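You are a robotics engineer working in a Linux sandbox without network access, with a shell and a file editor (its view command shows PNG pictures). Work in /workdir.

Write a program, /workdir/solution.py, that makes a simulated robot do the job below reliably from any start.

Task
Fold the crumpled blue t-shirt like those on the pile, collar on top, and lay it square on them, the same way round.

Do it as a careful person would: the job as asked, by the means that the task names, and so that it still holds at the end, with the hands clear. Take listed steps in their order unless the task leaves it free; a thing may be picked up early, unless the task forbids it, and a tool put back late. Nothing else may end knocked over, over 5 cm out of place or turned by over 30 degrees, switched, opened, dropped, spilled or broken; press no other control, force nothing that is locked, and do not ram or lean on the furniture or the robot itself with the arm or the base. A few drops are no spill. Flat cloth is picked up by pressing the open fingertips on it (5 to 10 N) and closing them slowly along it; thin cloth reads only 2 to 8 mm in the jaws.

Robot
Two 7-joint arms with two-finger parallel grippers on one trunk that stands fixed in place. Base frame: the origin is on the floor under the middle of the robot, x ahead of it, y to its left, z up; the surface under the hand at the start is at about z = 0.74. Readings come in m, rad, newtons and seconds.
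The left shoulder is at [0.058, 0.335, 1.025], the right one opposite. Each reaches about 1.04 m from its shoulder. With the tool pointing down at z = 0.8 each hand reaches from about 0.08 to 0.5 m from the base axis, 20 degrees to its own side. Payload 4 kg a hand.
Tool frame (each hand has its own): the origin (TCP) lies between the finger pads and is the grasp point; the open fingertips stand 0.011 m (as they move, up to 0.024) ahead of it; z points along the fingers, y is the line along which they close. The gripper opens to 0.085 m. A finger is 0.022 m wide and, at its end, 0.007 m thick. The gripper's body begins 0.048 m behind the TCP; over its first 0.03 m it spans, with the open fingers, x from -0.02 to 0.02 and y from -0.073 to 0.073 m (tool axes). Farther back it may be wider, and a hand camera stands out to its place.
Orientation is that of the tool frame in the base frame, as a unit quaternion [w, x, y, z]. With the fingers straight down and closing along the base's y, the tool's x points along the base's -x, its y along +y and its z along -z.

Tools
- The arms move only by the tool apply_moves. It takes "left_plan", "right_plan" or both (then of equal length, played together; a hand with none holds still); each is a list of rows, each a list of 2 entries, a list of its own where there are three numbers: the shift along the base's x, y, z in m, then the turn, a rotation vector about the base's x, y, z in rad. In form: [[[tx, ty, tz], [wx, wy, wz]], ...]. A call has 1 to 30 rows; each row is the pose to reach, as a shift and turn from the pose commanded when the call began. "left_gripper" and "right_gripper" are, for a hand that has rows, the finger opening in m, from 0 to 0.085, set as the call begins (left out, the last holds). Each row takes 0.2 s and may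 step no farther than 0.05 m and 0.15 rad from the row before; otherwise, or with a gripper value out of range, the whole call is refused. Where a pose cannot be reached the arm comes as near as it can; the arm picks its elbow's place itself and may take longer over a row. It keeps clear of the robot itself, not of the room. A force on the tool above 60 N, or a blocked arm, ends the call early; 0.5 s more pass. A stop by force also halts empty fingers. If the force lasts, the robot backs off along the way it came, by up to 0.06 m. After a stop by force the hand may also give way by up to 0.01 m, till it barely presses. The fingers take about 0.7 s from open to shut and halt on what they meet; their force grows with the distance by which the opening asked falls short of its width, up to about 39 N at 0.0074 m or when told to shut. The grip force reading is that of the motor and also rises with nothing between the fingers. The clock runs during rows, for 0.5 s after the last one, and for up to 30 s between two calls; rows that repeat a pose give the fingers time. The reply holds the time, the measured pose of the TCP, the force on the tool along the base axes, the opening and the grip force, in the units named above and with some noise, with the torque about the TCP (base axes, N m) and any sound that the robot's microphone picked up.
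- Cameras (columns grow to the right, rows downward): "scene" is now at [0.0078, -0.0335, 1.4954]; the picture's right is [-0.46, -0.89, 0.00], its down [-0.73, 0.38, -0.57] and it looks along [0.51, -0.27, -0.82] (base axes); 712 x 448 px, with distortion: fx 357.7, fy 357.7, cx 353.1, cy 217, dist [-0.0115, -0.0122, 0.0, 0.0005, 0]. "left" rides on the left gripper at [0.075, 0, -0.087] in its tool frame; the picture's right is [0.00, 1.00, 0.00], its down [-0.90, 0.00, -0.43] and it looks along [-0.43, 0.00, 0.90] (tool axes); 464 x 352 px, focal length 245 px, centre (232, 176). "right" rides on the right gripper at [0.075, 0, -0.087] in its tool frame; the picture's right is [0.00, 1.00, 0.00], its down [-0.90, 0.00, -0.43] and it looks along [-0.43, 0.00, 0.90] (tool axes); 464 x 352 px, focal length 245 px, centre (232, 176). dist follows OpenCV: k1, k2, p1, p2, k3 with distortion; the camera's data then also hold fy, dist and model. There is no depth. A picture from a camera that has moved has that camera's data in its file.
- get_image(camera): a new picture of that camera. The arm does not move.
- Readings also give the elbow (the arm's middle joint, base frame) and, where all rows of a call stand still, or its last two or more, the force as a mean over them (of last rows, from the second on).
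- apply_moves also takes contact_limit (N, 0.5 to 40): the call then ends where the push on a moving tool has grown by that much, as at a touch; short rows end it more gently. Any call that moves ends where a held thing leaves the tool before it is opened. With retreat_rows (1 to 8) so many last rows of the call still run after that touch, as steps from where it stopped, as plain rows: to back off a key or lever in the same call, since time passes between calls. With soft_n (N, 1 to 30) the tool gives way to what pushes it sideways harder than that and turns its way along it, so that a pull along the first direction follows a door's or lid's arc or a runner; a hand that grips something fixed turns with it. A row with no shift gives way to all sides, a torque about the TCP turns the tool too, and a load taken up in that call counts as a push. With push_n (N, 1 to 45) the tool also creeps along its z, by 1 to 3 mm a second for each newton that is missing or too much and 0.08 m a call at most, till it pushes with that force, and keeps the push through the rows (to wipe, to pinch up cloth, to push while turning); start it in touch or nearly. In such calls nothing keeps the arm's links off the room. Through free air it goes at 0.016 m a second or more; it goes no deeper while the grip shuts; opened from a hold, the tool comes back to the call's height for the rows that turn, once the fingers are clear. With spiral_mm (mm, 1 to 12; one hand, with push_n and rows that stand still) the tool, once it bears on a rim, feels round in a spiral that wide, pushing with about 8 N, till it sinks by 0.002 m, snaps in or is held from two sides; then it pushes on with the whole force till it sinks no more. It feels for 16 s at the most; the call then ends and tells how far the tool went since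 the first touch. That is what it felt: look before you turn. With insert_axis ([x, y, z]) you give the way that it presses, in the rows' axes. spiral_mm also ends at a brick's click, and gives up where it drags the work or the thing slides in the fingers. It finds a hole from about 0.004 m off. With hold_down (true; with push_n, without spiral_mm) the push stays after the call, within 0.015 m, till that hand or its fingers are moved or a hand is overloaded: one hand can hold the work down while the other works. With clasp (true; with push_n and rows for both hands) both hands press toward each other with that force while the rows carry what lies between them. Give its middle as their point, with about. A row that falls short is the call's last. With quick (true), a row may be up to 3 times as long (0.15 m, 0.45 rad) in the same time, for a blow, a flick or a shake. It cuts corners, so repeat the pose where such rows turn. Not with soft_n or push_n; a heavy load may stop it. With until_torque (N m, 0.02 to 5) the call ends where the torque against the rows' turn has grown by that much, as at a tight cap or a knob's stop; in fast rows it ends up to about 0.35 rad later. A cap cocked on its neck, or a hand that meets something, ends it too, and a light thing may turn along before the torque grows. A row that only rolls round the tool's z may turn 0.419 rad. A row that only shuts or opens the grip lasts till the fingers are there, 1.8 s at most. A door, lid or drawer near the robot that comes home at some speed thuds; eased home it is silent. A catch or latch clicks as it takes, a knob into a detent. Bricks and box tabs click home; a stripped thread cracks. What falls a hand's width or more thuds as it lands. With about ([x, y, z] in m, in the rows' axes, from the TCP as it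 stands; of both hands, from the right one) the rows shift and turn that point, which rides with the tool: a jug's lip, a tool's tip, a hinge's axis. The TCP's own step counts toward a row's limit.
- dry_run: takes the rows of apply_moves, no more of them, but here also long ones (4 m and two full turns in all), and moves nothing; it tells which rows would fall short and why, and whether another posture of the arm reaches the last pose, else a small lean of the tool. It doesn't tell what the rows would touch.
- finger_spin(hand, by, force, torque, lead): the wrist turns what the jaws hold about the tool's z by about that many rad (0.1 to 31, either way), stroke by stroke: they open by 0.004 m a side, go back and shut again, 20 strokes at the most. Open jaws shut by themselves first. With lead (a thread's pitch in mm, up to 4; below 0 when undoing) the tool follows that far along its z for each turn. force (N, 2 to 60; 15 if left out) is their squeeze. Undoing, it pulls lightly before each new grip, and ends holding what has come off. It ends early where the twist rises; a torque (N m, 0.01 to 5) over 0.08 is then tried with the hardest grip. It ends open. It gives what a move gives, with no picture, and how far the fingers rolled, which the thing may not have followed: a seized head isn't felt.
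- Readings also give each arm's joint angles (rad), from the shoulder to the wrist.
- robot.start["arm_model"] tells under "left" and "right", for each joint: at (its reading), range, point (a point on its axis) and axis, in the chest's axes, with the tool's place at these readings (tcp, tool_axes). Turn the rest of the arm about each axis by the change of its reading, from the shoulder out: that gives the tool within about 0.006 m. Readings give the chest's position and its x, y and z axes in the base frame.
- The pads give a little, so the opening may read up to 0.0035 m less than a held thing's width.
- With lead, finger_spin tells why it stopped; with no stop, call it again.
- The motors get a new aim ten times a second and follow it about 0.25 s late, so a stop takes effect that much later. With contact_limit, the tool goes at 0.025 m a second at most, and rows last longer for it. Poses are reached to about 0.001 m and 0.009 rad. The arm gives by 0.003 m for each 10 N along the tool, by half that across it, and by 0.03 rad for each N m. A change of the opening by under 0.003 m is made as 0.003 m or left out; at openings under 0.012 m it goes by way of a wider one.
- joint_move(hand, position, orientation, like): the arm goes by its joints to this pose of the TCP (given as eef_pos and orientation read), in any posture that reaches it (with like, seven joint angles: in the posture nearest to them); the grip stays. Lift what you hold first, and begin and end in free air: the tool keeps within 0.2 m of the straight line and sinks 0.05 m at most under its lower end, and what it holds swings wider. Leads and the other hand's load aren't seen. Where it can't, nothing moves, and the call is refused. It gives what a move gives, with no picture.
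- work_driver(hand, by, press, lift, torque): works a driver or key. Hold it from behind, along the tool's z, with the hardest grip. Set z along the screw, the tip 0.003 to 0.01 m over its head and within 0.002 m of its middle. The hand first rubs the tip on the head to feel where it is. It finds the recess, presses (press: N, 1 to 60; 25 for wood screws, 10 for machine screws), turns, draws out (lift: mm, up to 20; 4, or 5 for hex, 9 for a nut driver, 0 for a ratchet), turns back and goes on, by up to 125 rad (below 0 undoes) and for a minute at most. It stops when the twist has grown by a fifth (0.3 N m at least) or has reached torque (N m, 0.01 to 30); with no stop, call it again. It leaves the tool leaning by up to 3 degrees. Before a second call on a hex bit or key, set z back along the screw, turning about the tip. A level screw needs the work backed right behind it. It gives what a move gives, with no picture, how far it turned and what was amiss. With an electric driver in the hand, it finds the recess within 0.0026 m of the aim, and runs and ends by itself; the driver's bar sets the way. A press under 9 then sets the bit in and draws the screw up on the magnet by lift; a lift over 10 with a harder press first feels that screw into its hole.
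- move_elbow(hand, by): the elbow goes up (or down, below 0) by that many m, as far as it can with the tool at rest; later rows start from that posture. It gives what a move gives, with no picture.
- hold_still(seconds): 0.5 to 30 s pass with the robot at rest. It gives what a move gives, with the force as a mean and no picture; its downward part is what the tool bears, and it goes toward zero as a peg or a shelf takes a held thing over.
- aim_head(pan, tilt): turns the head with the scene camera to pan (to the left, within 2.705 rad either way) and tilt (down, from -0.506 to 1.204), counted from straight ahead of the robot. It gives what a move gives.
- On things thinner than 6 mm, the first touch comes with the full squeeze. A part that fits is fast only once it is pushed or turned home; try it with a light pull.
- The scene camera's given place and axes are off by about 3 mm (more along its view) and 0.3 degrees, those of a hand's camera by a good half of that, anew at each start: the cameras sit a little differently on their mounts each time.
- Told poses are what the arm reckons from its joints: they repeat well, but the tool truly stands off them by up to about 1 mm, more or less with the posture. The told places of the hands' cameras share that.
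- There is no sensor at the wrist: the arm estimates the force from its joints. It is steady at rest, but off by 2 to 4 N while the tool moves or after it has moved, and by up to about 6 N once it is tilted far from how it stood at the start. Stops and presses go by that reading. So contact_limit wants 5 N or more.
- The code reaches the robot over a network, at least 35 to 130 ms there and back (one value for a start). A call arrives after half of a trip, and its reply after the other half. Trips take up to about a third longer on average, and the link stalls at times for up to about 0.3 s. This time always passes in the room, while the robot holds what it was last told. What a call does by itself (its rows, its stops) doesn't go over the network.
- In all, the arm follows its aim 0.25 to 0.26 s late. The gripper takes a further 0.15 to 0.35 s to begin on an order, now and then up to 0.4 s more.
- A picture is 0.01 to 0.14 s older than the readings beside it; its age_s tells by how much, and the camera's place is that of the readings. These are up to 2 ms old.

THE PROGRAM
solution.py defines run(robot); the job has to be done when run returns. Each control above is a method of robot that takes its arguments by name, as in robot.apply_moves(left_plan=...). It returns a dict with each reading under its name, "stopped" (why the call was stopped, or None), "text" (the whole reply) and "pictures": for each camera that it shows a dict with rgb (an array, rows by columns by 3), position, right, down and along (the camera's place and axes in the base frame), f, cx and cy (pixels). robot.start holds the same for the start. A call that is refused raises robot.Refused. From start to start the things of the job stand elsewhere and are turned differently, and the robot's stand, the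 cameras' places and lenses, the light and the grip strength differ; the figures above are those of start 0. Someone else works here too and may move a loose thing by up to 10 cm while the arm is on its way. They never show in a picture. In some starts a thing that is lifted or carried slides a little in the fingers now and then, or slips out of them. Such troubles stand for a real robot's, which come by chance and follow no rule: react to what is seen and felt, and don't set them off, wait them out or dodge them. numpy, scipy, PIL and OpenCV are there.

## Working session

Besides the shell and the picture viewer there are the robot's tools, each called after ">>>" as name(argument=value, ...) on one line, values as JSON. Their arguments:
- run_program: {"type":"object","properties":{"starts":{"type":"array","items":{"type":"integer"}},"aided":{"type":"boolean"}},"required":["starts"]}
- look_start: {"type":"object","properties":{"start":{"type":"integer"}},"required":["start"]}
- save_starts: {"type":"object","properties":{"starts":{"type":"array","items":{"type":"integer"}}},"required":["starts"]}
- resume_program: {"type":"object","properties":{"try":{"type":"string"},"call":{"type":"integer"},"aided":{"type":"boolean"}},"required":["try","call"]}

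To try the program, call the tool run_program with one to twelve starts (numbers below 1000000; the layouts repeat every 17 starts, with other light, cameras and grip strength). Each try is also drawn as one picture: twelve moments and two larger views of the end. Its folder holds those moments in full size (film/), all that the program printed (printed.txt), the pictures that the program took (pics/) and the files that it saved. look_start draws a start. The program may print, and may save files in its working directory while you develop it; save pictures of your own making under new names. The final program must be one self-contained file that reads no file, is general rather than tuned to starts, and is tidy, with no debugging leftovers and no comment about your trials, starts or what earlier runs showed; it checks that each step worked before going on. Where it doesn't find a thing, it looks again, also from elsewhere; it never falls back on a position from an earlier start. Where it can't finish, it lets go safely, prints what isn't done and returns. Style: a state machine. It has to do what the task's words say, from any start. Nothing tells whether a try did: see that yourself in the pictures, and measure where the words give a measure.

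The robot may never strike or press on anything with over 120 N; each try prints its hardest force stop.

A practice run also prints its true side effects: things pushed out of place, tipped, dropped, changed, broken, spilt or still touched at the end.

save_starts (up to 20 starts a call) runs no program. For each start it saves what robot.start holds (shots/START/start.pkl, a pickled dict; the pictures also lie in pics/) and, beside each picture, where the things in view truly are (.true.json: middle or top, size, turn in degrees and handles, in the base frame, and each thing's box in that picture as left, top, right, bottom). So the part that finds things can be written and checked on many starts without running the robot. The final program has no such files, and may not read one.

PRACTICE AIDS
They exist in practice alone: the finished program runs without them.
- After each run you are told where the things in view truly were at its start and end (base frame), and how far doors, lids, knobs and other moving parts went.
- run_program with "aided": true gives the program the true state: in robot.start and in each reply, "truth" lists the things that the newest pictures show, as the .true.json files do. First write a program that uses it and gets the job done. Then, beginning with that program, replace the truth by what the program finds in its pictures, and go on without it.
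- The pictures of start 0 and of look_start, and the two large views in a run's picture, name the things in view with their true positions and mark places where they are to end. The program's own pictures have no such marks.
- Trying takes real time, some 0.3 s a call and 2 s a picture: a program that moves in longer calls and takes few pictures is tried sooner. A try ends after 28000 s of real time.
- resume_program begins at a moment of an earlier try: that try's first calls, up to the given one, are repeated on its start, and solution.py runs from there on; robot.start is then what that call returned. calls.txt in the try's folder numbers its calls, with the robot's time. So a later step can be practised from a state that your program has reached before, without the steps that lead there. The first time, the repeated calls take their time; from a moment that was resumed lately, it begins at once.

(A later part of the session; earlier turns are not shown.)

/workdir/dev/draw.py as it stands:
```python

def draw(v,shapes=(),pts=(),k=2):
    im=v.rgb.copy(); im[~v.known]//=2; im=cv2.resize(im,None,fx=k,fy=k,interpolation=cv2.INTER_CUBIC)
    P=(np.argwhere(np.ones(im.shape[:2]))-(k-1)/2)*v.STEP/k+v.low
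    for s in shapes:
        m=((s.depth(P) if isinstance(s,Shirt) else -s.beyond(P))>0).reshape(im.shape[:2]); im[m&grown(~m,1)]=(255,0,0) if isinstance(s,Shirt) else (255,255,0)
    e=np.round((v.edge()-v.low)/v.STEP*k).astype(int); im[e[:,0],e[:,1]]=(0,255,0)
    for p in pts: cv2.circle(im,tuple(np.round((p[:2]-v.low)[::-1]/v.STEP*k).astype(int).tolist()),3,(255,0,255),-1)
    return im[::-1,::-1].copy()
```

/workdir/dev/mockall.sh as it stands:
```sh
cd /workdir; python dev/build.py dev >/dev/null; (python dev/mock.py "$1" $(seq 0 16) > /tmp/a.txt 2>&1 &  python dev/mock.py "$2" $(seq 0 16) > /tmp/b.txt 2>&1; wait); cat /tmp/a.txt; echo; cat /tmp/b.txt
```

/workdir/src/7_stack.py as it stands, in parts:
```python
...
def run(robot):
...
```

```bash
cd /workdir && cat src/6_fold.py src/7_stack.py; cat dev/build.py
```

```text
    def take_hem(self):
        arms, view = self.arms, self.bench.look()
        face_up = view.shows_print()
        view.leave_out(Frame([view.edge()[:, 0].min() + 0.3, 0], 0))
        shirt = find_shirt(view, rad(np.arange(-32, 33, 8)))
        corners = {hand: find_corner(view, shirt.out(HEM * [-SIDE[hand], 1]), -SIDE[hand] * shirt.right - shirt.ahead)
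                   for hand in HANDS}
        show('hem', view, [shirt], [c for c in corners.values() if c is not None]); log('HEM', shirt, shirt.agreement(view.edge()), 'face up', face_up, *corners.values())  #dbg
        if any(corner is None or not self.on_table(corner) for corner in corners.values()):
            raise Setback("the hem does not lie on the table")
        if abs(np.linalg.norm(corners["left"] - corners["right"]) - 2 * HEM[0]) > 0.06:
            raise Setback("the hem does not lie open")
        inset = V['inset']
        self.pinch({hand: (corner + SIDE[hand] * inset[0] * shirt.right + inset[1] * shirt.ahead,
                           shirt.angle + SIDE[hand] * rad(V['ridge'])) for hand, corner in corners.items()},
                   view, opening=V['opening'])
        self.span = 2 * (HEM[0] - inset[0]) + V['stretch']
        return self.lay_by_hem

    def lay_by_hem(self):
        """Held by its hem, the whole shirt lies down flat; what the table has no room for is folded back."""
        arms, bench, span = self.arms, self.bench, self.span
        yaws = {hand: arms.pose[hand][YAW] for hand in HANDS}
        bite = V['inset'][1]
        limit = min(bench.far - 0.05, *(arms.farthest(hand, self.apart(hand, span, 0.8, 0)[1], 0.935) for hand in HANDS))
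        self.hang(span, LENGTH - bite, yaws)
        paths = {hand: [self.apart(hand, span, NEAREST + 0.09, LENGTH - bite - 0.04, yaws[hand])] for hand in HANDS}
        collar = max(bench.near - 0.01, NEAREST + 0.03)
        for rest, tautness in ((0.47, 0.07), (0.35, 0.07), (0.25, 0.05)):
            ahead, up = draped(rest, tautness)
            for hand in HANDS:
                paths[hand].append(self.apart(hand, span, collar + LENGTH - bite - rest + ahead, up, yaws[hand]))
        arms.move(paths, steady=True)
        view = bench.look()
        view.leave_out(Frame([collar + 0.38, 0], 0))
        shirt = find_shirt(view, rad([172, 180, 188]))
        cuff = np.clip(shirt.origin[0] - limit, 0.09, 0.2)
        cuff = max(cuff, V['cuff'])  #dbg
        show('midlay', view, [shirt]); log('MIDLAY', collar, shirt.out([0, LENGTH]), shirt, shirt.agreement(view.edge()), 'cuff', cuff)  #dbg
        starts = {hand: shirt.out([SIDE[hand] * span / 2, bite]) for hand in HANDS}
        crease, (ahead, up) = Frame(shirt.out([0, cuff]), shirt.angle), draped(cuff - bite + 0.03)
        self.lower_flap(starts, crease, 0.012, [(0.03 - ahead, up)])
        self.shirt = shirt.folded(lower=cuff)
        return self.fold_sides

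    # ------------------------------------------------------------ states: folding

    def carried(self, hand, place, height, turn=0.0):
        """A pose that keeps the held cloth headed as it is."""
        arms = self.arms
        return arms.standing(hand, arms.at(hand, place, height, yaw=arms.pose[hand][YAW] + turn), 0.035)

    def flap(self, hand, start, crease, level, rise=None):
        """The way over a crease, a frame that heads the way the flap goes: it neither drags the cloth nor slackens it."""
        along, reach = crease.into(start) * [1, -1]
        rise = rise or [(0.008 - reach, 0.025), (-0.25 * reach, 0.75 * reach + 0.01), (0, 0.75 * reach + 0.015)]
        fall = [(0.3 * reach, level + 0.7 * reach), (reach - 0.03, level + 0.02), (reach - 0.01, level)]
        return [self.carried(hand, crease.out([along, ahead]), up) for ahead, up in rise + fall]

    def lower_flap(self, starts, crease, level, rise=None):
        self.arms.move({hand: self.flap(hand, start, crease, level, rise) for hand, start in starts.items()})
        snap('scene', *starts)  #dbg
        self.let_go(list(starts), V['stroke'] * crease.ahead, opening=0.035)
        self.arms.park(list(starts))

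    def inspect(self, height, what):
        """Find the partly folded shirt again and make sure that it has the shape it should."""
        view = self.bench.look(height)
        shirt = find_shirt(view, self.shirt.angle + rad(np.arange(-24, 25, 8)), self.shirt.folds)
        depth = shirt.depth(view.edge())
        show(what, view, [shirt]); log('INSPECT', what, self.shirt, '->', shirt, 'out', -depth.min(), 'in', depth.max(), 'size', shirt.box().size)  #dbg
        if np.abs(depth).max() > 0.15:
            stop()  #dbg
            raise Setback(f"the {what} is not neat")
        self.shirt = shirt
        return view

    def side_crease(self, hand):
        return Frame(self.shirt.out([SIDE[hand] * self.bench.pile.size[0] / 2, 0]), self.shirt.angle + SIDE[hand] * np.pi / 2)

    def fold_sides(self):
        arms, view, shirt = self.arms, self.inspect(0.003, "shirt"), self.shirt
        along = shirt.folds[2] + min(shirt.folds[2] / 2, V['along'])
        starts = {hand: shirt.out([SIDE[hand] * (HEM[0] - V['inset'][1]), along]) for hand in HANDS}
        self.pinch({hand: (start, shirt.angle) for hand, start in starts.items()}, view, 0.005, V['opening'])
        arms.move({hand: self.flap(hand, start, self.side_crease(hand), 0.016) for hand, start in starts.items()})
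        snap('scene', *starts)  #dbg
        self.let_go(opening=0.03)
        arms.park()
        return self.fold_sleeves

    def fold_sleeves(self):
        view, shirt = self.bench.look(), self.shirt
        tips = {hand: find_corner(view, shirt.out(TIP * [SIDE[hand], 1]), SIDE[hand] * shirt.right) for hand in HANDS}
        tips = {hand: tip for hand, tip in tips.items() if tip is not None}
        show('tips', view, [shirt], list(tips.values())); log('TIPS', *[shirt.into(t) for t in tips.values()])  #dbg
        inward = {hand: -SIDE[hand] * 0.032 * shirt.right - 0.008 * shirt.ahead for hand in tips}
        self.pinch({hand: (tip + inward[hand], shirt.angle) for hand, tip in tips.items()}, view, opening=V['opening'])
        for hand in tips:
            self.lower_flap({hand: shirt.out(TIP * [SIDE[hand], 1]) + inward[hand]}, self.side_crease(hand), 0.016)
        half = self.bench.pile.size[0] / 2
        self.shirt = shirt.folded(-half, half, shirt.folds[2])
        return self.fold_hem

    def fold_hem(self):
        view, shirt = self.inspect(0.008, "strip"), self.shirt
        lower = LENGTH - self.bench.pile.size[1] - 0.02
        left, right, cuff = shirt.folds
        if cuff > 0.28: return self.turn_over  #dbg
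        starts = {"left": shirt.out([right - 0.045, cuff + 0.02]), "right": shirt.out([left + 0.045, cuff + 0.02])}
        if V['hem'] == 1 or any(start[0] > self.arms.farthest(hand, start[1], 0.945) for hand, start in starts.items()):
            start = shirt.out([(left + right) / 2, cuff + 0.02])
            starts = {nearer_hand(start): start}
        self.pinch({hand: (start, shirt.angle) for hand, start in starts.items()}, view, 0.01, 0.05)
        self.lower_flap(starts, Frame(shirt.out([0, lower]), shirt.angle), 0.028)
        self.shirt = shirt.folded(left, right, lower)
        return self.turn_over

    # ------------------------------------------------------------ states: stacking

    def turn_over(self):
        """Lift the packet by its folded edge and lay it, face up, toward the robot."""
        arms, bench = self.arms, self.bench
        view = self.inspect(0.012, "packet")
        packet, pile = self.shirt.box(), bench.pile
        width, length = packet.size
        bite = V['bite']
        across = {"left": width / 2 - 0.04, "right": 0.04 - width / 2}
        corners = {hand: pile.out([-u, length / 2 + 0.03]) for hand, u in across.items()}
        if V['hands'] == 1 or any(x > arms.farthest(hand, y, 1.0) for hand, (x, y) in corners.items()):
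            across = {nearer_hand(pile.origin): 0.0}
        self.pinch({hand: (packet.out([u, bite - length / 2]), packet.angle + SIDE[hand] * rad(V['ridge2']))
                    for hand, u in across.items()}, view, 0.012, 0.06)
        turn, level = wrap(pile.angle - packet.angle + np.pi), bench.pile_height
        hanging, near = length - bite, bite - pile.size[1] / 2
        arms.move({hand: [self.carried(hand, packet.out([u, bite - length / 2 + 0.01]), 0.04),
                          self.carried(hand, packet.out([u, 0.08]), 0.28),
                          self.carried(hand, packet.out([u, 0.15]), hanging + 0.1),
                          self.carried(hand, pile.out([-u, near + hanging + 0.04]), level + hanging + 0.05, turn)]
                   for hand, u in across.items()}, steady=True)
        snap('scene', 'left')  #dbg
        paths = {hand: [self.carried(hand, pile.out([-u, near + hanging - 0.02]), level + hanging - 0.01)]
                 for hand, u in across.items()}
        for rest in np.linspace(hanging - 0.07, 0, 5):
            ahead, up = draped(rest, V['taut'])
            for hand, u in across.items():
                paths[hand].append(self.carried(hand, pile.out([-u, near + rest - ahead]), level + 0.015 + up))
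        arms.move(paths, steady=True)
        snap('scene', *across)  #dbg
        self.let_go(list(across), -V['stroke'] * pile.ahead, 0.06)
        arms.park()
        return self.check

    def check(self):
        snap('scene'); self.bench.from_above('right', self.bench.pile); self.arms.park()  #dbg
        return None

    def withdraw(self):
        """Put down what is held, over the table's free part, and clear the hands."""
        arms = self.arms
        high = [hand for hand in arms.holding if arms.tips(hand)[2] > 0.15]
        if high:
            place = np.array([self.bench.near + 0.25, np.mean(self.bench.free_span())])
            arms.move({hand: [arms.at(hand, place + [0, SIDE[hand] * 0.09], height, lean=rad(25))
                              for height in (max(arms.tips(hand)[2], 0.45), 0.14)] for hand in arms.holding}, 0.3)
        arms.grip(HANDS, 0.06)
        low = [hand for hand in HANDS if arms.tips(hand)[2] < 0.2]
        if low:
            arms.move({hand: [np.r_[arms.tips(hand) + [0, 0, 0.12], arms.pose[hand][YAW:]]] for hand in low})
        arms.park()


def run(robot):
    job = Job(robot)
    state = job.survey
    state = resume(job, state)  #dbg
    for _ in range(80):
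        checkpoint(job, state)  #dbg
        try:
            state = state()
        except LookAgain as reason:
            print(f"{state.__name__}: {reason}")
            job.withdraw()
        except (Setback, robot.Refused) as reason:
            print(f"{state.__name__}: {reason}")
            log('SETBACK', reason); snap('scene'); setback()  #dbg
            job.withdraw()
            state = job.pick_up if job.bench.pile else job.survey
        if state is None:
            return
"""build.py dev '[{variant}, ...]' | final"""
import glob, sys, json, os, shutil
src = ''.join(open(f).read() for f in sorted(glob.glob('/workdir/src/*.py')))
if sys.argv[1] == 'final':
    src = ''.join(l for l in src.splitlines(True) if not l.rstrip().endswith('#dbg'))
else:
    q = eval(sys.argv[2]) if len(sys.argv) > 2 else []
    shutil.rmtree('/workdir/queue', ignore_errors=True); os.makedirs('/workdir/queue')
    for i, v in enumerate(q): json.dump(v, open(f'/workdir/queue/{i:02d}.json', 'w'))
    src += open('/workdir/dev/draw.py').read() + open('/workdir/dev/hooks.py').read() + f'QUEUE = {q!r}\n'
compile(src, 'solution.py', 'exec'); open('/workdir/solution.py', 'w').write(src); print(len(src.splitlines()), 'lines')
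```

```bash
cd /workdir && cat dev/mock.py | head -90; nproc; free -g
```

```text
"""Kinematic mock with an ideal drawn cloth: checks code paths, reach, walls and arm-arm clearance."""
import sys, os; sys.path.insert(0,'/workdir/dev'); os.makedirs('/tmp/mock',exist_ok=True); os.chdir('/tmp/mock')
from util import start as load_start
from kin import Arm
exec(compile(open('/workdir/solution.py').read(),'/workdir/solution.py','exec'))
TABLES=[(.344,.546),(.194,.594),(.2,.711),(.398,.495),(.359,.354),(.254,.15),(.251,.651),(.392,.252),(.302,.207),(.239,.198),(.398,.294),(.302,.309),(.242,.561),(.392,.3),(.338,.351),(.401,.6),(.191,.396)]
class Mock:
    class Refused(Exception): pass
    def __init__(s,i):
        s.start=load_start(i); s.x0,s.yl=TABLES[i]; s.pile=Box(PILES[i],rad([8,-8,0][i%3]),(0.28,0.345))
        s.A={h:Arm(s.start,h) for h in HANDS}; s.q={h:s.A[h].q0 for h in HANDS}; s.w={h:0.085 for h in HANDS}; s.t=0; s.head=(0,0.93); s.worst={}; s.hist=[]
    def note(s,kind,v,info):
        k=(G['state'],kind)
        if v>s.worst.get(k,(0,))[0]: s.worst[k]=(round(float(v),3),G['n']+1,info)
    def rep(s):
        r=dict(s.start); r['time_s']=round(s.t,1); r['stopped']=None
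        for h in HANDS:
            p,R,P,_=s.A[h].fk(s.q[h]); r[h+'_eef_pos']=p.round(4).tolist(); r[h+'_orientation']=Rotation.from_matrix(R).as_quat(scalar_first=True); r[h+'_joint angles']=s.q[h]; r[h+'_width']=s.w[h]; r[h+'_elbow']=P[3]
        return r
    def balls(s,h):
        p,R,P,_=s.A[h].fk(s.q[h]); T=lambda *v:p+R@v; g=s.w[h]/2
        L=[(P[1],P[3],.047),(P[3],P[5],.045),(P[5],T(0,0,-.09),.042),(T(.075,-.03,-.105),T(.075,.03,-.105),.022)]+[(T(0,k*(g+.012),-.06),T(0,k*g,.01),.018) for k in(1,-1)]
        return np.vstack([np.c_[np.linspace(a,b,12),np.full(12,r)] for a,b,r in L])
    def check(s):
        a,b=B=[s.balls(h) for h in HANDS]; d=np.linalg.norm(a[:,None,:3]-b[None,:,:3],axis=2)-a[:,None,3]-b[None,:,3]
        s.note('ARMS<3cm',0.03-d.min(),[int(k)//12 for k in np.unravel_index(d.argmin(),d.shape)])
        for h,x in zip(HANDS,B):
            s.note('WALL<5cm',(s.yl-1.22+0.05+x[:,3]-x[:,1]).max(),x[(x[:,1]-x[:,3]).argmin()].round(2)); s.note('BACK',(x[:,0]+x[:,3]-s.x0-0.69).max(),h)
            m=x[12:48]; s.note('LOW',(0.79+m[:,3]-m[:,2]).max(),h); s.note('HEAD',(0.13+x[:,3]-np.linalg.norm(x[:,:3]-[0,0,1.48],axis=1)).max(),h)
    def joint_move(s,hand,like,**k):
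        for q in np.linspace(s.q[hand],like,8): s.q[hand]=q; s.check()
        s.t+=3.6; return s.rep()
    def move_elbow(s,hand,by):
        A=s.A[hand]; q=s.q[hand]; p,R,P,ax=A.fk(q); s.hist.append(G['state'][:6]+hand[0])
        for _ in range(80):
            _,_,P,ax=A.fk(q); n=np.linalg.svd(np.r_[np.cross(ax,p-P).T,ax.T])[2][-1]
            c=max((A.ik(q+k*0.05*n,p,R)[0] for k in(1,-1)),key=lambda c:A.fk(c)[2][3,2])
            if A.fk(c)[2][3,2]<=P[3,2]: break
            q=c
        s.q[hand]=q; s.t+=1.5; return s.rep()
    def aim_head(s,pan,tilt): s.head=(pan,tilt); return s.rep()
    def hold_still(s,seconds): s.t+=seconds; return s.rep()
    def apply_moves(s,**k):
        H=[h for h in HANDS if h+'_plan' in k]; base={h:s.A[h].fk(s.q[h])[:2] for h in H}; n=len(k[H[0]+'_plan']); assert n<=30; m=3 if k.get('quick') else 1
        for h in H:
            if h+'_gripper' in k: s.t+=2.5*(n==1); s.w[h]=max(k[h+'_gripper'],0.004)
            P=np.array([[[0]*3]*2]+k[h+'_plan']); R=Rotation.from_rotvec(P[:,1])
            if not(np.linalg.norm(np.diff(P[:,0],axis=0),axis=1).max()<0.05*m and (R[1:]*R[:-1].inv()).magnitude().max()<0.15*m): raise s.Refused('step')
        for i in range(n):
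            for h in H:
                t,w=k[h+'_plan'][i]; p=base[h][0]+t; q,e=s.A[h].ik(s.q[h],p,Rotation.from_rotvec(w).as_matrix()@base[h][1])
                s.note('ERR',e-0.003,(h,p.round(2),q.round(2))); s.note('FAST',abs(q-s.q[h]).max()-0.9,(h,p.round(2),q.round(2))); s.q[h]=q
                if V.get('trace')==(G['state'],h): P=s.A[h].fk(q)[2]; print(G['n']+1,p.round(2),q.round(2),'elbow',P[3].round(2),'wrist',P[5].round(2),round(np.degrees(swivel(P))))
            s.check(); [s.note('WOUND',abs(s.q[h][::2]).max()-2.7,(h,s.q[h].round(2))) for h in H]
        s.t+=n*0.2+0.6; return s.rep()
    def get_image(s,camera):
        c=dict(s.start['pictures'][camera]); job=G['job']; st=G['state']
        if camera=='scene':
            R=Rotation.from_euler('ZY',s.head).as_matrix(); c.update(position=np.array([0.02,-0.03,1.495]),along=R[:,0],right=-R[:,1],down=-R[:,2])
        else:
            p,R,_,_=s.A[camera].fk(s.q[camera]); c.update(position=p+R@[.075,0,-.087],right=R[:,1],down=R@unit([-.9,0,-.43]),along=R@unit([-.43,0,.9]))
        im=np.full(c['rgb'].shape,(110,105,100),np.uint8); blue=(60,80,115)
        def poly(P,z,col): cv2.fillPoly(im,[np.round(8*project(c,np.c_[P,np.zeros(len(P))+TABLE+z])).astype(np.int32)],col,shift=3)
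        def badge(f,z): poly(f.origin+0.05*direction(np.arange(0,6.28,.3)).T,z,(220,190,60)); poly(Box(f.out([0,-.08]),f.angle,(.18,.02)).corners(),z,(220,220,220))
        def shirt(sh,z=0.003):
            P=np.vstack([np.linspace(a,b,30) for a,b in zip(OUTLINE,np.roll(OUTLINE,-1,0))]); poly(sh.out(np.clip(P,sh.folds[[0,2]],[sh.folds[1],1])),z,blue)
        poly(Box([s.x0+.35,s.yl-.6],0,(1.2,.7)).corners(),0,(170,140,90)); poly(s.pile.corners(),0.03,blue); badge(Frame(s.pile.out([0,-.02]),s.pile.angle),0.039)
        T={h:job.arms.tips(h) for h in job.arms.holding}
        if st in('survey','pick_up'): poly([s.x0+.17,s.yl-.58]+0.11*direction(np.arange(0,6.28,.3)).T,0.01,blue)
        elif st=='take_lowest':
            t=max(T.values(),key=lambda t:t[2]); L=([0.33+0.1*(len(str(s.x0))%3)]+[0.62]*V.get('extra',0)+[0.75]*9)[job.regrasps]; m=np.zeros(im.shape[:2],np.uint8)
            for z in np.arange(t[2]-L+0.02,t[2],0.01): draw_ball(m,c,np.r_[t[:2]+[0.02,-0.02],z+TABLE],0.02)
            im[m>0]=blue
        elif st=='spread':
            way=1 if s.yl>0.37 else -1; a=way*rad(139.5); shirt(Shirt(T[HANDS[way>0]][:2]+[0.04,0]-Frame([0,0],a).out(HEM*[-way,1]),a))
        elif st=='take_hem': shirt(Shirt([max(0.84,s.x0+0.545)-0.5,np.mean(job.bench.free_span())],0))
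        elif st=='lay_by_hem': shirt(Shirt([max(0.3,s.x0-0.01)+LENGTH+0.02,np.mean(job.bench.free_span())],np.pi))
        elif st!='check': shirt(job.shirt)
        c['rgb']=im; r=s.rep(); r['pictures']={camera:c}; return r
G['mock']=True; V.update(eval(sys.argv[1]))
for i in map(int,sys.argv[2:]):
    if os.path.exists('log.txt'): os.remove('log.txt')
    G.update(n=0,setbacks=0); m=Mock(i); run(m); print('START',i,'time',round(m.t),'last',G['state'],*m.hist)
    for k,v in m.worst.items():
        if v[0]>0.006: print('    ',*k,*v)
2
               total        used        free      shared  buff/cache   available
Mem:               3           0           3           0           0           3
Swap:              0           0           0
```

```bash
cd /workdir && sed -i "s#os.makedirs('/tmp/mock',exist_ok=True); os.chdir('/tmp/mock')#D='/tmp/mock'+os.environ.get('M',''); os.makedirs(D,exist_ok=True); os.chdir(D)#" dev/mock.py && sed -i 's#&  python dev/mock.py#\& M=2 python dev/mock.py#' dev/mockall.sh && time bash dev/mockall.sh "dict(ridge=45,hands=2,hem=1,first='left',anyface=1)" "dict(cuff=0.326,along=0.1,ridge2=0,anyface=1)" 2>&1 | cut -c1-200
```

```text
START 0 time 248 last check
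     turn_over WOUND 0.072 107 ('left', array([ 1.11,  0.92, -0.04,  0.81,  0.06,  1.1 , -2.77]))
START 1 time 246 last check
     lay_by_sleeves BACK 0.015 44 left
     lay_by_hem BACK 0.026 58 left
START 2 time 249 last check
     lay_by_hem BACK 0.018 60 left
     fold_hem BACK 0.008 95 left
START 3 time 239 last check
START 4 time 240 last check pick_ul
START 5 time 251 last check surveyr pick_ul checkr
     fold_sides LOW 0.021 73 left
START 6 time 246 last check
     turn_over WOUND 0.115 107 ('left', array([ 1.14,  0.96, -0.05,  1.09,  0.04,  1.1 , -2.81]))
START 7 time 241 last check pick_ul
START 8 time 240 last check pick_ul
START 9 time 241 last check pick_ul
     lay_by_hem BACK 0.013 59 right
     turn_over WOUND 0.162 108 ('right', array([-1.02,  0.76,  0.04,  1.43, -0.03,  0.96,  2.86]))
START 10 time 241 last check pick_ul
START 11 time 240 last check pick_ul
START 12 time 246 last check
     lay_by_hem BACK 0.011 58 left
     turn_over WOUND 0.049 107 ('left', array([ 1.12,  0.92, -0.01,  0.79,  0.02,  1.16, -2.75]))
START 13 time 240 last check pick_ul
START 14 time 240 last check pick_ul
START 15 time 247 last check
START 16 time 237 last check
     lay_by_sleeves BACK 0.022 45 right
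     lay_by_hem BACK 0.033 58 left

START 0 time 219 last check
START 1 time 221 last check
     lay_by_sleeves BACK 0.015 44 left
START 2 time 223 last check
START 3 time 220 last check
START 4 time 220 last check
START 5 time 230 last check surveyr checkr
START 6 time 221 last check
START 7 time 220 last check
START 8 time 220 last check
START 9 time 220 last check
START 10 time 220 last check
START 11 time 220 last check
START 12 time 219 last check
START 13 time 220 last check
START 14 time 220 last check
START 15 time 220 last check
START 16 time 220 last check
     lay_by_sleeves BACK 0.022 45 right
real	1m40.287s
user	3m5.685s
sys	0m7.894s
```

```bash
cd /workdir && python - <<'E'
import subprocess
b=dict(anyface=1,limit=4500,setbacks=1)
L=[dict(),
dict(first='left',ridge=45,hands=2),
dict(first='right',cuff=0.326,along=0.1),
dict(hem=1,opening=0.045,ridge2=0),
dict(first='left',off=(0.03,0.03),stretch=0.005,bite=0.05),
dict(first='right',off=(-0.03,-0.03),cuff=0.326,along=0.16,ridge=45,ridge2=0),
dict(off=(0,0.05),opening=0.045,inset=(0.025,0.03),hands=2,taut=0.04),
dict(first='left',stroke=0.0,taut=0.1),
dict(first='right',ridge=45,opening=0.045,inset=(0.028,0.028),hem=1),
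dict(off=(0,-0.05),cuff=0.2,hands=2,ridge2=0),
dict(anyface=0,cuff=0.2,stroke=0.06),
dict(anyface=0,first='left',bite=0.025),
]
print(subprocess.run(['python','dev/build.py','dev',repr([{**b,**x} for x in L])],capture_output=True,text=True))
E
```

```text
CompletedProcess(args=['python', 'dev/build.py', 'dev', "[{'anyface': 1, 'limit': 4500, 'setbacks': 1}, {'anyface': 1, 'limit': 4500, 'setbacks': 1, 'first': 'left', 'ridge': 45, 'hands': 2}, {'anyface': 1, 'limit': 4500, 'setbacks': 1, 'first': 'right', 'cuff': 0.326, 'along': 0.1}, {'anyface': 1, 'limit': 4500, 'setbacks': 1, 'hem': 1, 'opening': 0.045, 'ridge2': 0}, {'anyface': 1, 'limit': 4500, 'setbacks': 1, 'first': 'left', 'off': (0.03, 0.03), 'stretch': 0.005, 'bite': 0.05}, {'anyface': 1, 'limit': 4500, 'setbacks': 1, 'first': 'right', 'off': (-0.03, -0.03), 'cuff': 0.326, 'along': 0.16, 'ridge': 45, 'ridge2': 0}, {'anyface': 1, 'limit': 4500, 'setbacks': 1, 'off': (0, 0.05), 'opening': 0.045, 'inset': (0.025, 0.03), 'hands': 2, 'taut': 0.04}, {'anyface': 1, 'limit': 4500, 'setbacks': 1, 'first': 'left', 'stroke': 0.0, 'taut': 0.1}, {'anyface': 1, 'limit': 4500, 'setbacks': 1, 'first': 'right', 'ridge': 45, 'opening': 0.045, 'inset': (0.028, 0.028), 'hem': 1}, {'anyface': 1, 'limit': 4500, 'setbacks': 1, 'off': (0, -0.05), 'cuff': 0.2, 'hands': 2, 'ridge2': 0}, {'anyface': 0, 'limit': 4500, 'setbacks': 1, 'cuff': 0.2, 'stroke': 0.06}, {'anyface': 0, 'limit': 4500, 'setbacks': 1, 'first': 'left', 'bite': 0.025}]"], returncode=0, stdout='1227 lines\n', stderr='')
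```

>>> run_program(starts=[0,1,2,4,5,6,7,12,13,14,15,16], aided=true)

```text
start 0: the program ran to its end; ended at 316 s after 226 calls; force stops 0; side effects: none; picture: runs/010_start0/film.png
truly, at the start (base frame, m): blue work t-shirt middle [0.508, -0.066, 0.782], its own corners (two of the hem, then the upper outer ends) [[0.439, -0.111, 0.741], [0.535, -0.095, 0.799], [0.455, -0.18, 0.741], [0.476, -0.05, 0.741]], the middle of its top edge [0.515, -0.151, 0.742], 14% lying open; folded blue t-shirt middle [0.577, -0.415, 0.769], turned -79.0 degrees; folded blue t-shirt middle [0.581, -0.414, 0.749], turned -82.0 degrees
truly, at the end (base frame, m): blue work t-shirt middle [0.64, -0.314, 0.789], its own corners (two of the hem, then the upper outer ends) [[0.396, -0.51, 0.773], [0.403, -0.366, 0.786], [0.693, -0.241, 0.786], [0.693, -0.209, 0.763]], the middle of its top edge [0.667, -0.113, 0.742], 24% lying open
fold_hem: the fingers caught no cloth
fold_hem: the fingers caught no cloth
fold_hem: the fingers caught no cloth
fold_hem: the fingers caught no cloth

start 1: the program ran to its end; ended at 315 s after 210 calls; force stops 3, the hardest at 60 N; side effects: none; picture: runs/010_start1/film.png
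truly, at the start (base frame, m): blue work t-shirt middle [0.431, -0.024, 0.782], its own corners (two of the hem, then the upper outer ends) [[0.358, -0.064, 0.741], [0.455, -0.055, 0.799], [0.369, -0.134, 0.741], [0.4, -0.006, 0.741]], the middle of its top edge [0.431, -0.11, 0.742], 14% lying open; folded blue t-shirt middle [0.459, -0.383, 0.769], turned -86.0 degrees; folded blue t-shirt middle [0.464, -0.387, 0.749], turned -89.0 degrees
truly, at the end (base frame, m): blue work t-shirt middle [0.578, 0.186, 0.749], its own corners (two of the hem, then the upper outer ends) [[0.661, 0.252, 0.793], [0.66, 0.041, 0.758], [0.453, -0.063, 0.741], [0.499, 0.445, 0.744]], the middle of its top edge [0.317, 0.19, 0.742], 56% lying open
lay_by_hem: stopped in row 5 (left hand): the force on the tool passed its limit at 60 N (the readings are from after the stop); the commanded pose is now the measured one
^^^^^^^^^^^^^^^^^^^^^^^
  File "solution.py", line 502, in move
    legs = max(map(len, paths.values()))
ValueError: max() iterable argument is empty

start 2: the program ran to its end; ended at 179 s after 117 calls; force stops 1, the hardest at 60 N; side effects: none; picture: runs/010_start2/film.png
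truly, at the start (base frame, m): blue work t-shirt middle [0.401, 0.097, 0.782], its own corners (two of the hem, then the upper outer ends) [[0.319, 0.085, 0.741], [0.414, 0.06, 0.799], [0.306, 0.015, 0.741], [0.378, 0.125, 0.741]], the middle of its top edge [0.372, 0.017, 0.742], 14% lying open; folded blue t-shirt middle [0.448, -0.233, 0.769], turned -100.0 degrees; folded blue t-shirt middle [0.451, -0.242, 0.749], turned -103.0 degrees
truly, at the end (base frame, m): blue work t-shirt middle [0.628, 0.306, 0.751], its own corners (two of the hem, then the upper outer ends) [[0.716, 0.385, 0.754], [0.71, 0.219, 0.771], [0.501, 0.057, 0.742], [0.504, 0.544, 0.764]], the middle of its top edge [0.348, 0.311, 0.743], 52% lying open
^^^^^^^^^^^^^^^^^^^^^^^
  File "solution.py", line 502, in move
    legs = max(map(len, paths.values()))
ValueError: max() iterable argument is empty

start 4: the program ran to its end; ended at 165 s after 114 calls; force stops 0; side effects: none; picture: runs/010_start4/film.png
truly, at the start (base frame, m): blue work t-shirt middle [0.536, -0.216, 0.782], its own corners (two of the hem, then the upper outer ends) [[0.472, -0.269, 0.741], [0.566, -0.243, 0.799], [0.496, -0.335, 0.741], [0.503, -0.205, 0.741]], the middle of its top edge [0.552, -0.301, 0.742], 14% lying open; folded blue t-shirt middle [0.616, -0.595, 0.769], turned -84.0 degrees; folded blue t-shirt middle [0.621, -0.597, 0.749], turned -87.0 degrees
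truly, at the end (base frame, m): blue work t-shirt middle [0.531, -0.033, 0.754], its own corners (two of the hem, then the upper outer ends) [[0.443, 0.171, 0.742], [0.452, -0.229, 0.742], [0.586, -0.225, 0.744], [0.577, 0.191, 0.756]], the middle of its top edge [0.33, -0.034, 0.739], 36% lying open
^^^^^^^^^^^^^^^^^^^^^^^
  File "solution.py", line 502, in move
    legs = max(map(len, paths.values()))
ValueError: max() iterable argument is empty

start 5: the program ran to its end; ended at 178 s after 114 calls; force stops 0; side effects: none; picture: runs/010_start5/film.png
truly, at the start (base frame, m): blue work t-shirt middle [0.458, -0.447, 0.782], its own corners (two of the hem, then the upper outer ends) [[0.375, -0.456, 0.741], [0.469, -0.485, 0.799], [0.359, -0.525, 0.741], [0.436, -0.419, 0.741]], the middle of its top edge [0.425, -0.526, 0.742], 14% lying open; folded blue t-shirt middle [0.494, -0.84, 0.769], turned -88.0 degrees; folded blue t-shirt middle [0.5, -0.847, 0.749], turned -91.0 degrees
truly, at the end (base frame, m): blue work t-shirt middle [0.54, -0.314, 0.757], its own corners (two of the hem, then the upper outer ends) [[0.482, -0.14, 0.748], [0.424, -0.488, 0.75], [0.51, -0.433, 0.806], [0.521, -0.11, 0.741]], the middle of its top edge [0.356, -0.318, 0.742], 33% lying open
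^^^^^^^^^^^^^^^^^^^^^^^
  File "solution.py", line 502, in move
    legs = max(map(len, paths.values()))
ValueError: max() iterable argument is empty

start 6: the program ran to its end; ended at 272 s after 177 calls; force stops 0; side effects: none; picture: runs/010_start6/film.png
truly, at the start (base frame, m): blue work t-shirt middle [0.393, 0.118, 0.782], its own corners (two of the hem, then the upper outer ends) [[0.314, 0.094, 0.741], [0.41, 0.082, 0.799], [0.31, 0.024, 0.741], [0.367, 0.141, 0.741]], the middle of its top edge [0.375, 0.034, 0.742], 14% lying open; folded blue t-shirt middle [0.495, -0.314, 0.769], turned -91.0 degrees; folded blue t-shirt middle [0.5, -0.324, 0.749], turned -93.0 degrees
truly, at the end (base frame, m): blue work t-shirt middle [0.603, -0.274, 0.788], its own corners (two of the hem, then the upper outer ends) [[0.638, -0.218, 0.79], [0.303, -0.269, 0.754], [0.69, -0.327, 0.784], [0.772, -0.142, 0.741]], the middle of its top edge [0.764, -0.166, 0.742], 22% lying open

start 7: the program ran to its end; ended at 314 s after 207 calls; force stops 0; side effects: none; picture: runs/010_start7/film.png
truly, at the start (base frame, m): blue work t-shirt middle [0.561, -0.313, 0.782], its own corners (two of the hem, then the upper outer ends) [[0.494, -0.362, 0.741], [0.589, -0.34, 0.799], [0.514, -0.43, 0.741], [0.528, -0.299, 0.741]], the middle of its top edge [0.572, -0.398, 0.742], 14% lying open; folded blue t-shirt middle [0.606, -0.66, 0.769], turned -91.0 degrees; folded blue t-shirt middle [0.612, -0.67, 0.749], turned -94.0 degrees
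truly, at the end (base frame, m): blue work t-shirt middle [0.603, -0.024, 0.788], its own corners (two of the hem, then the upper outer ends) [[0.707, -0.039, 0.775], [0.648, -0.083, 0.827], [0.707, -0.004, 0.741], [0.566, 0.021, 0.741]], the middle of its top edge [0.578, -0.118, 0.742], 12% lying open
fold_sides: the fingers caught no cloth
fold_hem: stopped in row 9 (right hand): the arm was blocked; the commanded pose is now the measured one
take_lowest: could not take the lowest corner

start 12: the program ran to its end; ended at 258 s after 175 calls; force stops 0; side effects: none; picture: runs/010_start12/film.png
truly, at the start (base frame, m): blue work t-shirt middle [0.407, -0.006, 0.782], its own corners (two of the hem, then the upper outer ends) [[0.33, -0.035, 0.741], [0.427, -0.04, 0.799], [0.331, -0.106, 0.741], [0.379, 0.016, 0.741]], the middle of its top edge [0.396, -0.091, 0.742], 14% lying open; folded blue t-shirt middle [0.569, -0.401, 0.769], turned -92.0 degrees; folded blue t-shirt middle [0.574, -0.412, 0.749], turned -94.0 degrees
truly, at the end (base frame, m): blue work t-shirt middle [0.512, -0.412, 0.785], its own corners (two of the hem, then the upper outer ends) [[0.585, -0.574, 0.742], [0.623, -0.319, 0.781], [0.528, -0.232, 0.741], [0.582, -0.438, 0.797]], the middle of its top edge [0.702, -0.449, 0.781], 35% lying open

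start 13: the program ran to its end; ended at 256 s after 154 calls; force stops 0; side effects: none; picture: runs/010_start13/film.png
truly, at the start (base frame, m): blue work t-shirt middle [0.551, -0.231, 0.782], its own corners (two of the hem, then the upper outer ends) [[0.478, -0.27, 0.741], [0.575, -0.262, 0.799], [0.488, -0.34, 0.741], [0.52, -0.213, 0.741]], the middle of its top edge [0.55, -0.317, 0.742], 14% lying open; folded blue t-shirt middle [0.663, -0.61, 0.769], turned -95.0 degrees; folded blue t-shirt middle [0.667, -0.625, 0.749], turned -97.0 degrees
truly, at the end (base frame, m): blue work t-shirt middle [0.709, -0.109, 0.746], its own corners (two of the hem, then the upper outer ends) [[0.959, 0.101, 0.742], [0.856, -0.35, 0.747], [0.481, -0.348, 0.752], [0.567, 0.205, 0.748]], the middle of its top edge [0.414, -0.078, 0.742], 79% lying open
take_lowest: could not take the lowest corner
fold_sides: stopped in row 10 (left hand): the arm was blocked; the commanded pose is now the measured one

start 14: the program ran to its end; ended at 177 s after 110 calls; force stops 0; side effects: none; picture: runs/010_start14/film.png
truly, at the start (base frame, m): blue work t-shirt middle [0.536, -0.19, 0.782], its own corners (two of the hem, then the upper outer ends) [[0.457, -0.216, 0.741], [0.554, -0.225, 0.799], [0.456, -0.287, 0.741], [0.509, -0.167, 0.741]], the middle of its top edge [0.52, -0.274, 0.742], 14% lying open; folded blue t-shirt middle [0.598, -0.564, 0.769], turned -97.0 degrees
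truly, at the end (base frame, m): blue work t-shirt middle [0.578, -0.031, 0.752], its own corners (two of the hem, then the upper outer ends) [[0.669, 0.07, 0.778], [0.6, -0.094, 0.785], [0.529, -0.29, 0.741], [0.45, 0.206, 0.761]], the middle of its top edge [0.326, -0.034, 0.715], 48% lying open
^^^^^^^^^^^^^^^^^^^^^^^
  File "solution.py", line 502, in move
    legs = max(map(len, paths.values()))
ValueError: max() iterable argument is empty

start 15: the program ran to its end; ended at 95 s after 64 calls; force stops 0; side effects: none; picture: runs/010_start15/film.png
truly, at the start (base frame, m): blue work t-shirt middle [0.596, 0.064, 0.782], its own corners (two of the hem, then the upper outer ends) [[0.54, 0.003, 0.741], [0.629, 0.043, 0.799], [0.574, -0.059, 0.741], [0.561, 0.071, 0.741]], the middle of its top edge [0.624, -0.017, 0.742], 14% lying open; folded blue t-shirt middle [0.627, -0.384, 0.769], turned -92.0 degrees
truly, at the end (base frame, m): blue work t-shirt middle [0.638, 0.279, 0.78], its own corners (two of the hem, then the upper outer ends) [[0.549, 0.18, 0.749], [0.658, 0.224, 0.784], [0.746, 0.239, 0.741], [0.596, 0.334, 0.741]], the middle of its top edge [0.67, 0.226, 0.742], 12% lying open
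take_lowest: could not take the lowest corner
pick_up: the cloth slipped out of the fingers

start 16: the program ran to its end; ended at 395 s after 252 calls; force stops 2, the hardest at 60 N; side effects: none; picture: runs/010_start16/film.png
truly, at the start (base frame, m): blue work t-shirt middle [0.336, -0.244, 0.782], its own corners (two of the hem, then the upper outer ends) [[0.266, -0.289, 0.741], [0.363, -0.273, 0.799], [0.283, -0.358, 0.741], [0.304, -0.229, 0.741]], the middle of its top edge [0.342, -0.33, 0.742], 14% lying open; folded blue t-shirt middle [0.475, -0.558, 0.769], turned -100.0 degrees; folded blue t-shirt middle [0.477, -0.567, 0.749], turned -102.0 degrees
truly, at the end (base frame, m): blue work t-shirt middle [0.482, 0.01, 0.763], its own corners (two of the hem, then the upper outer ends) [[0.42, -0.095, 0.8], [0.441, 0.119, 0.817], [0.476, 0.239, 0.759], [0.575, -0.229, 0.741]], the middle of its top edge [0.388, 0.003, 0.747], 24% lying open
fold_hem: the fingers caught no cloth
fold_hem: the fingers caught no cloth
fold_hem: the fingers caught no cloth
fold_hem: stopped in row 7 (right hand): the held thing left the tool; the commanded pose is now the measured one
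lay_by_hem: stopped in row 6 (right hand): the force on the tool passed its limit at 60 N (the readings are from after the stop); the commanded pose is now the measured one
```

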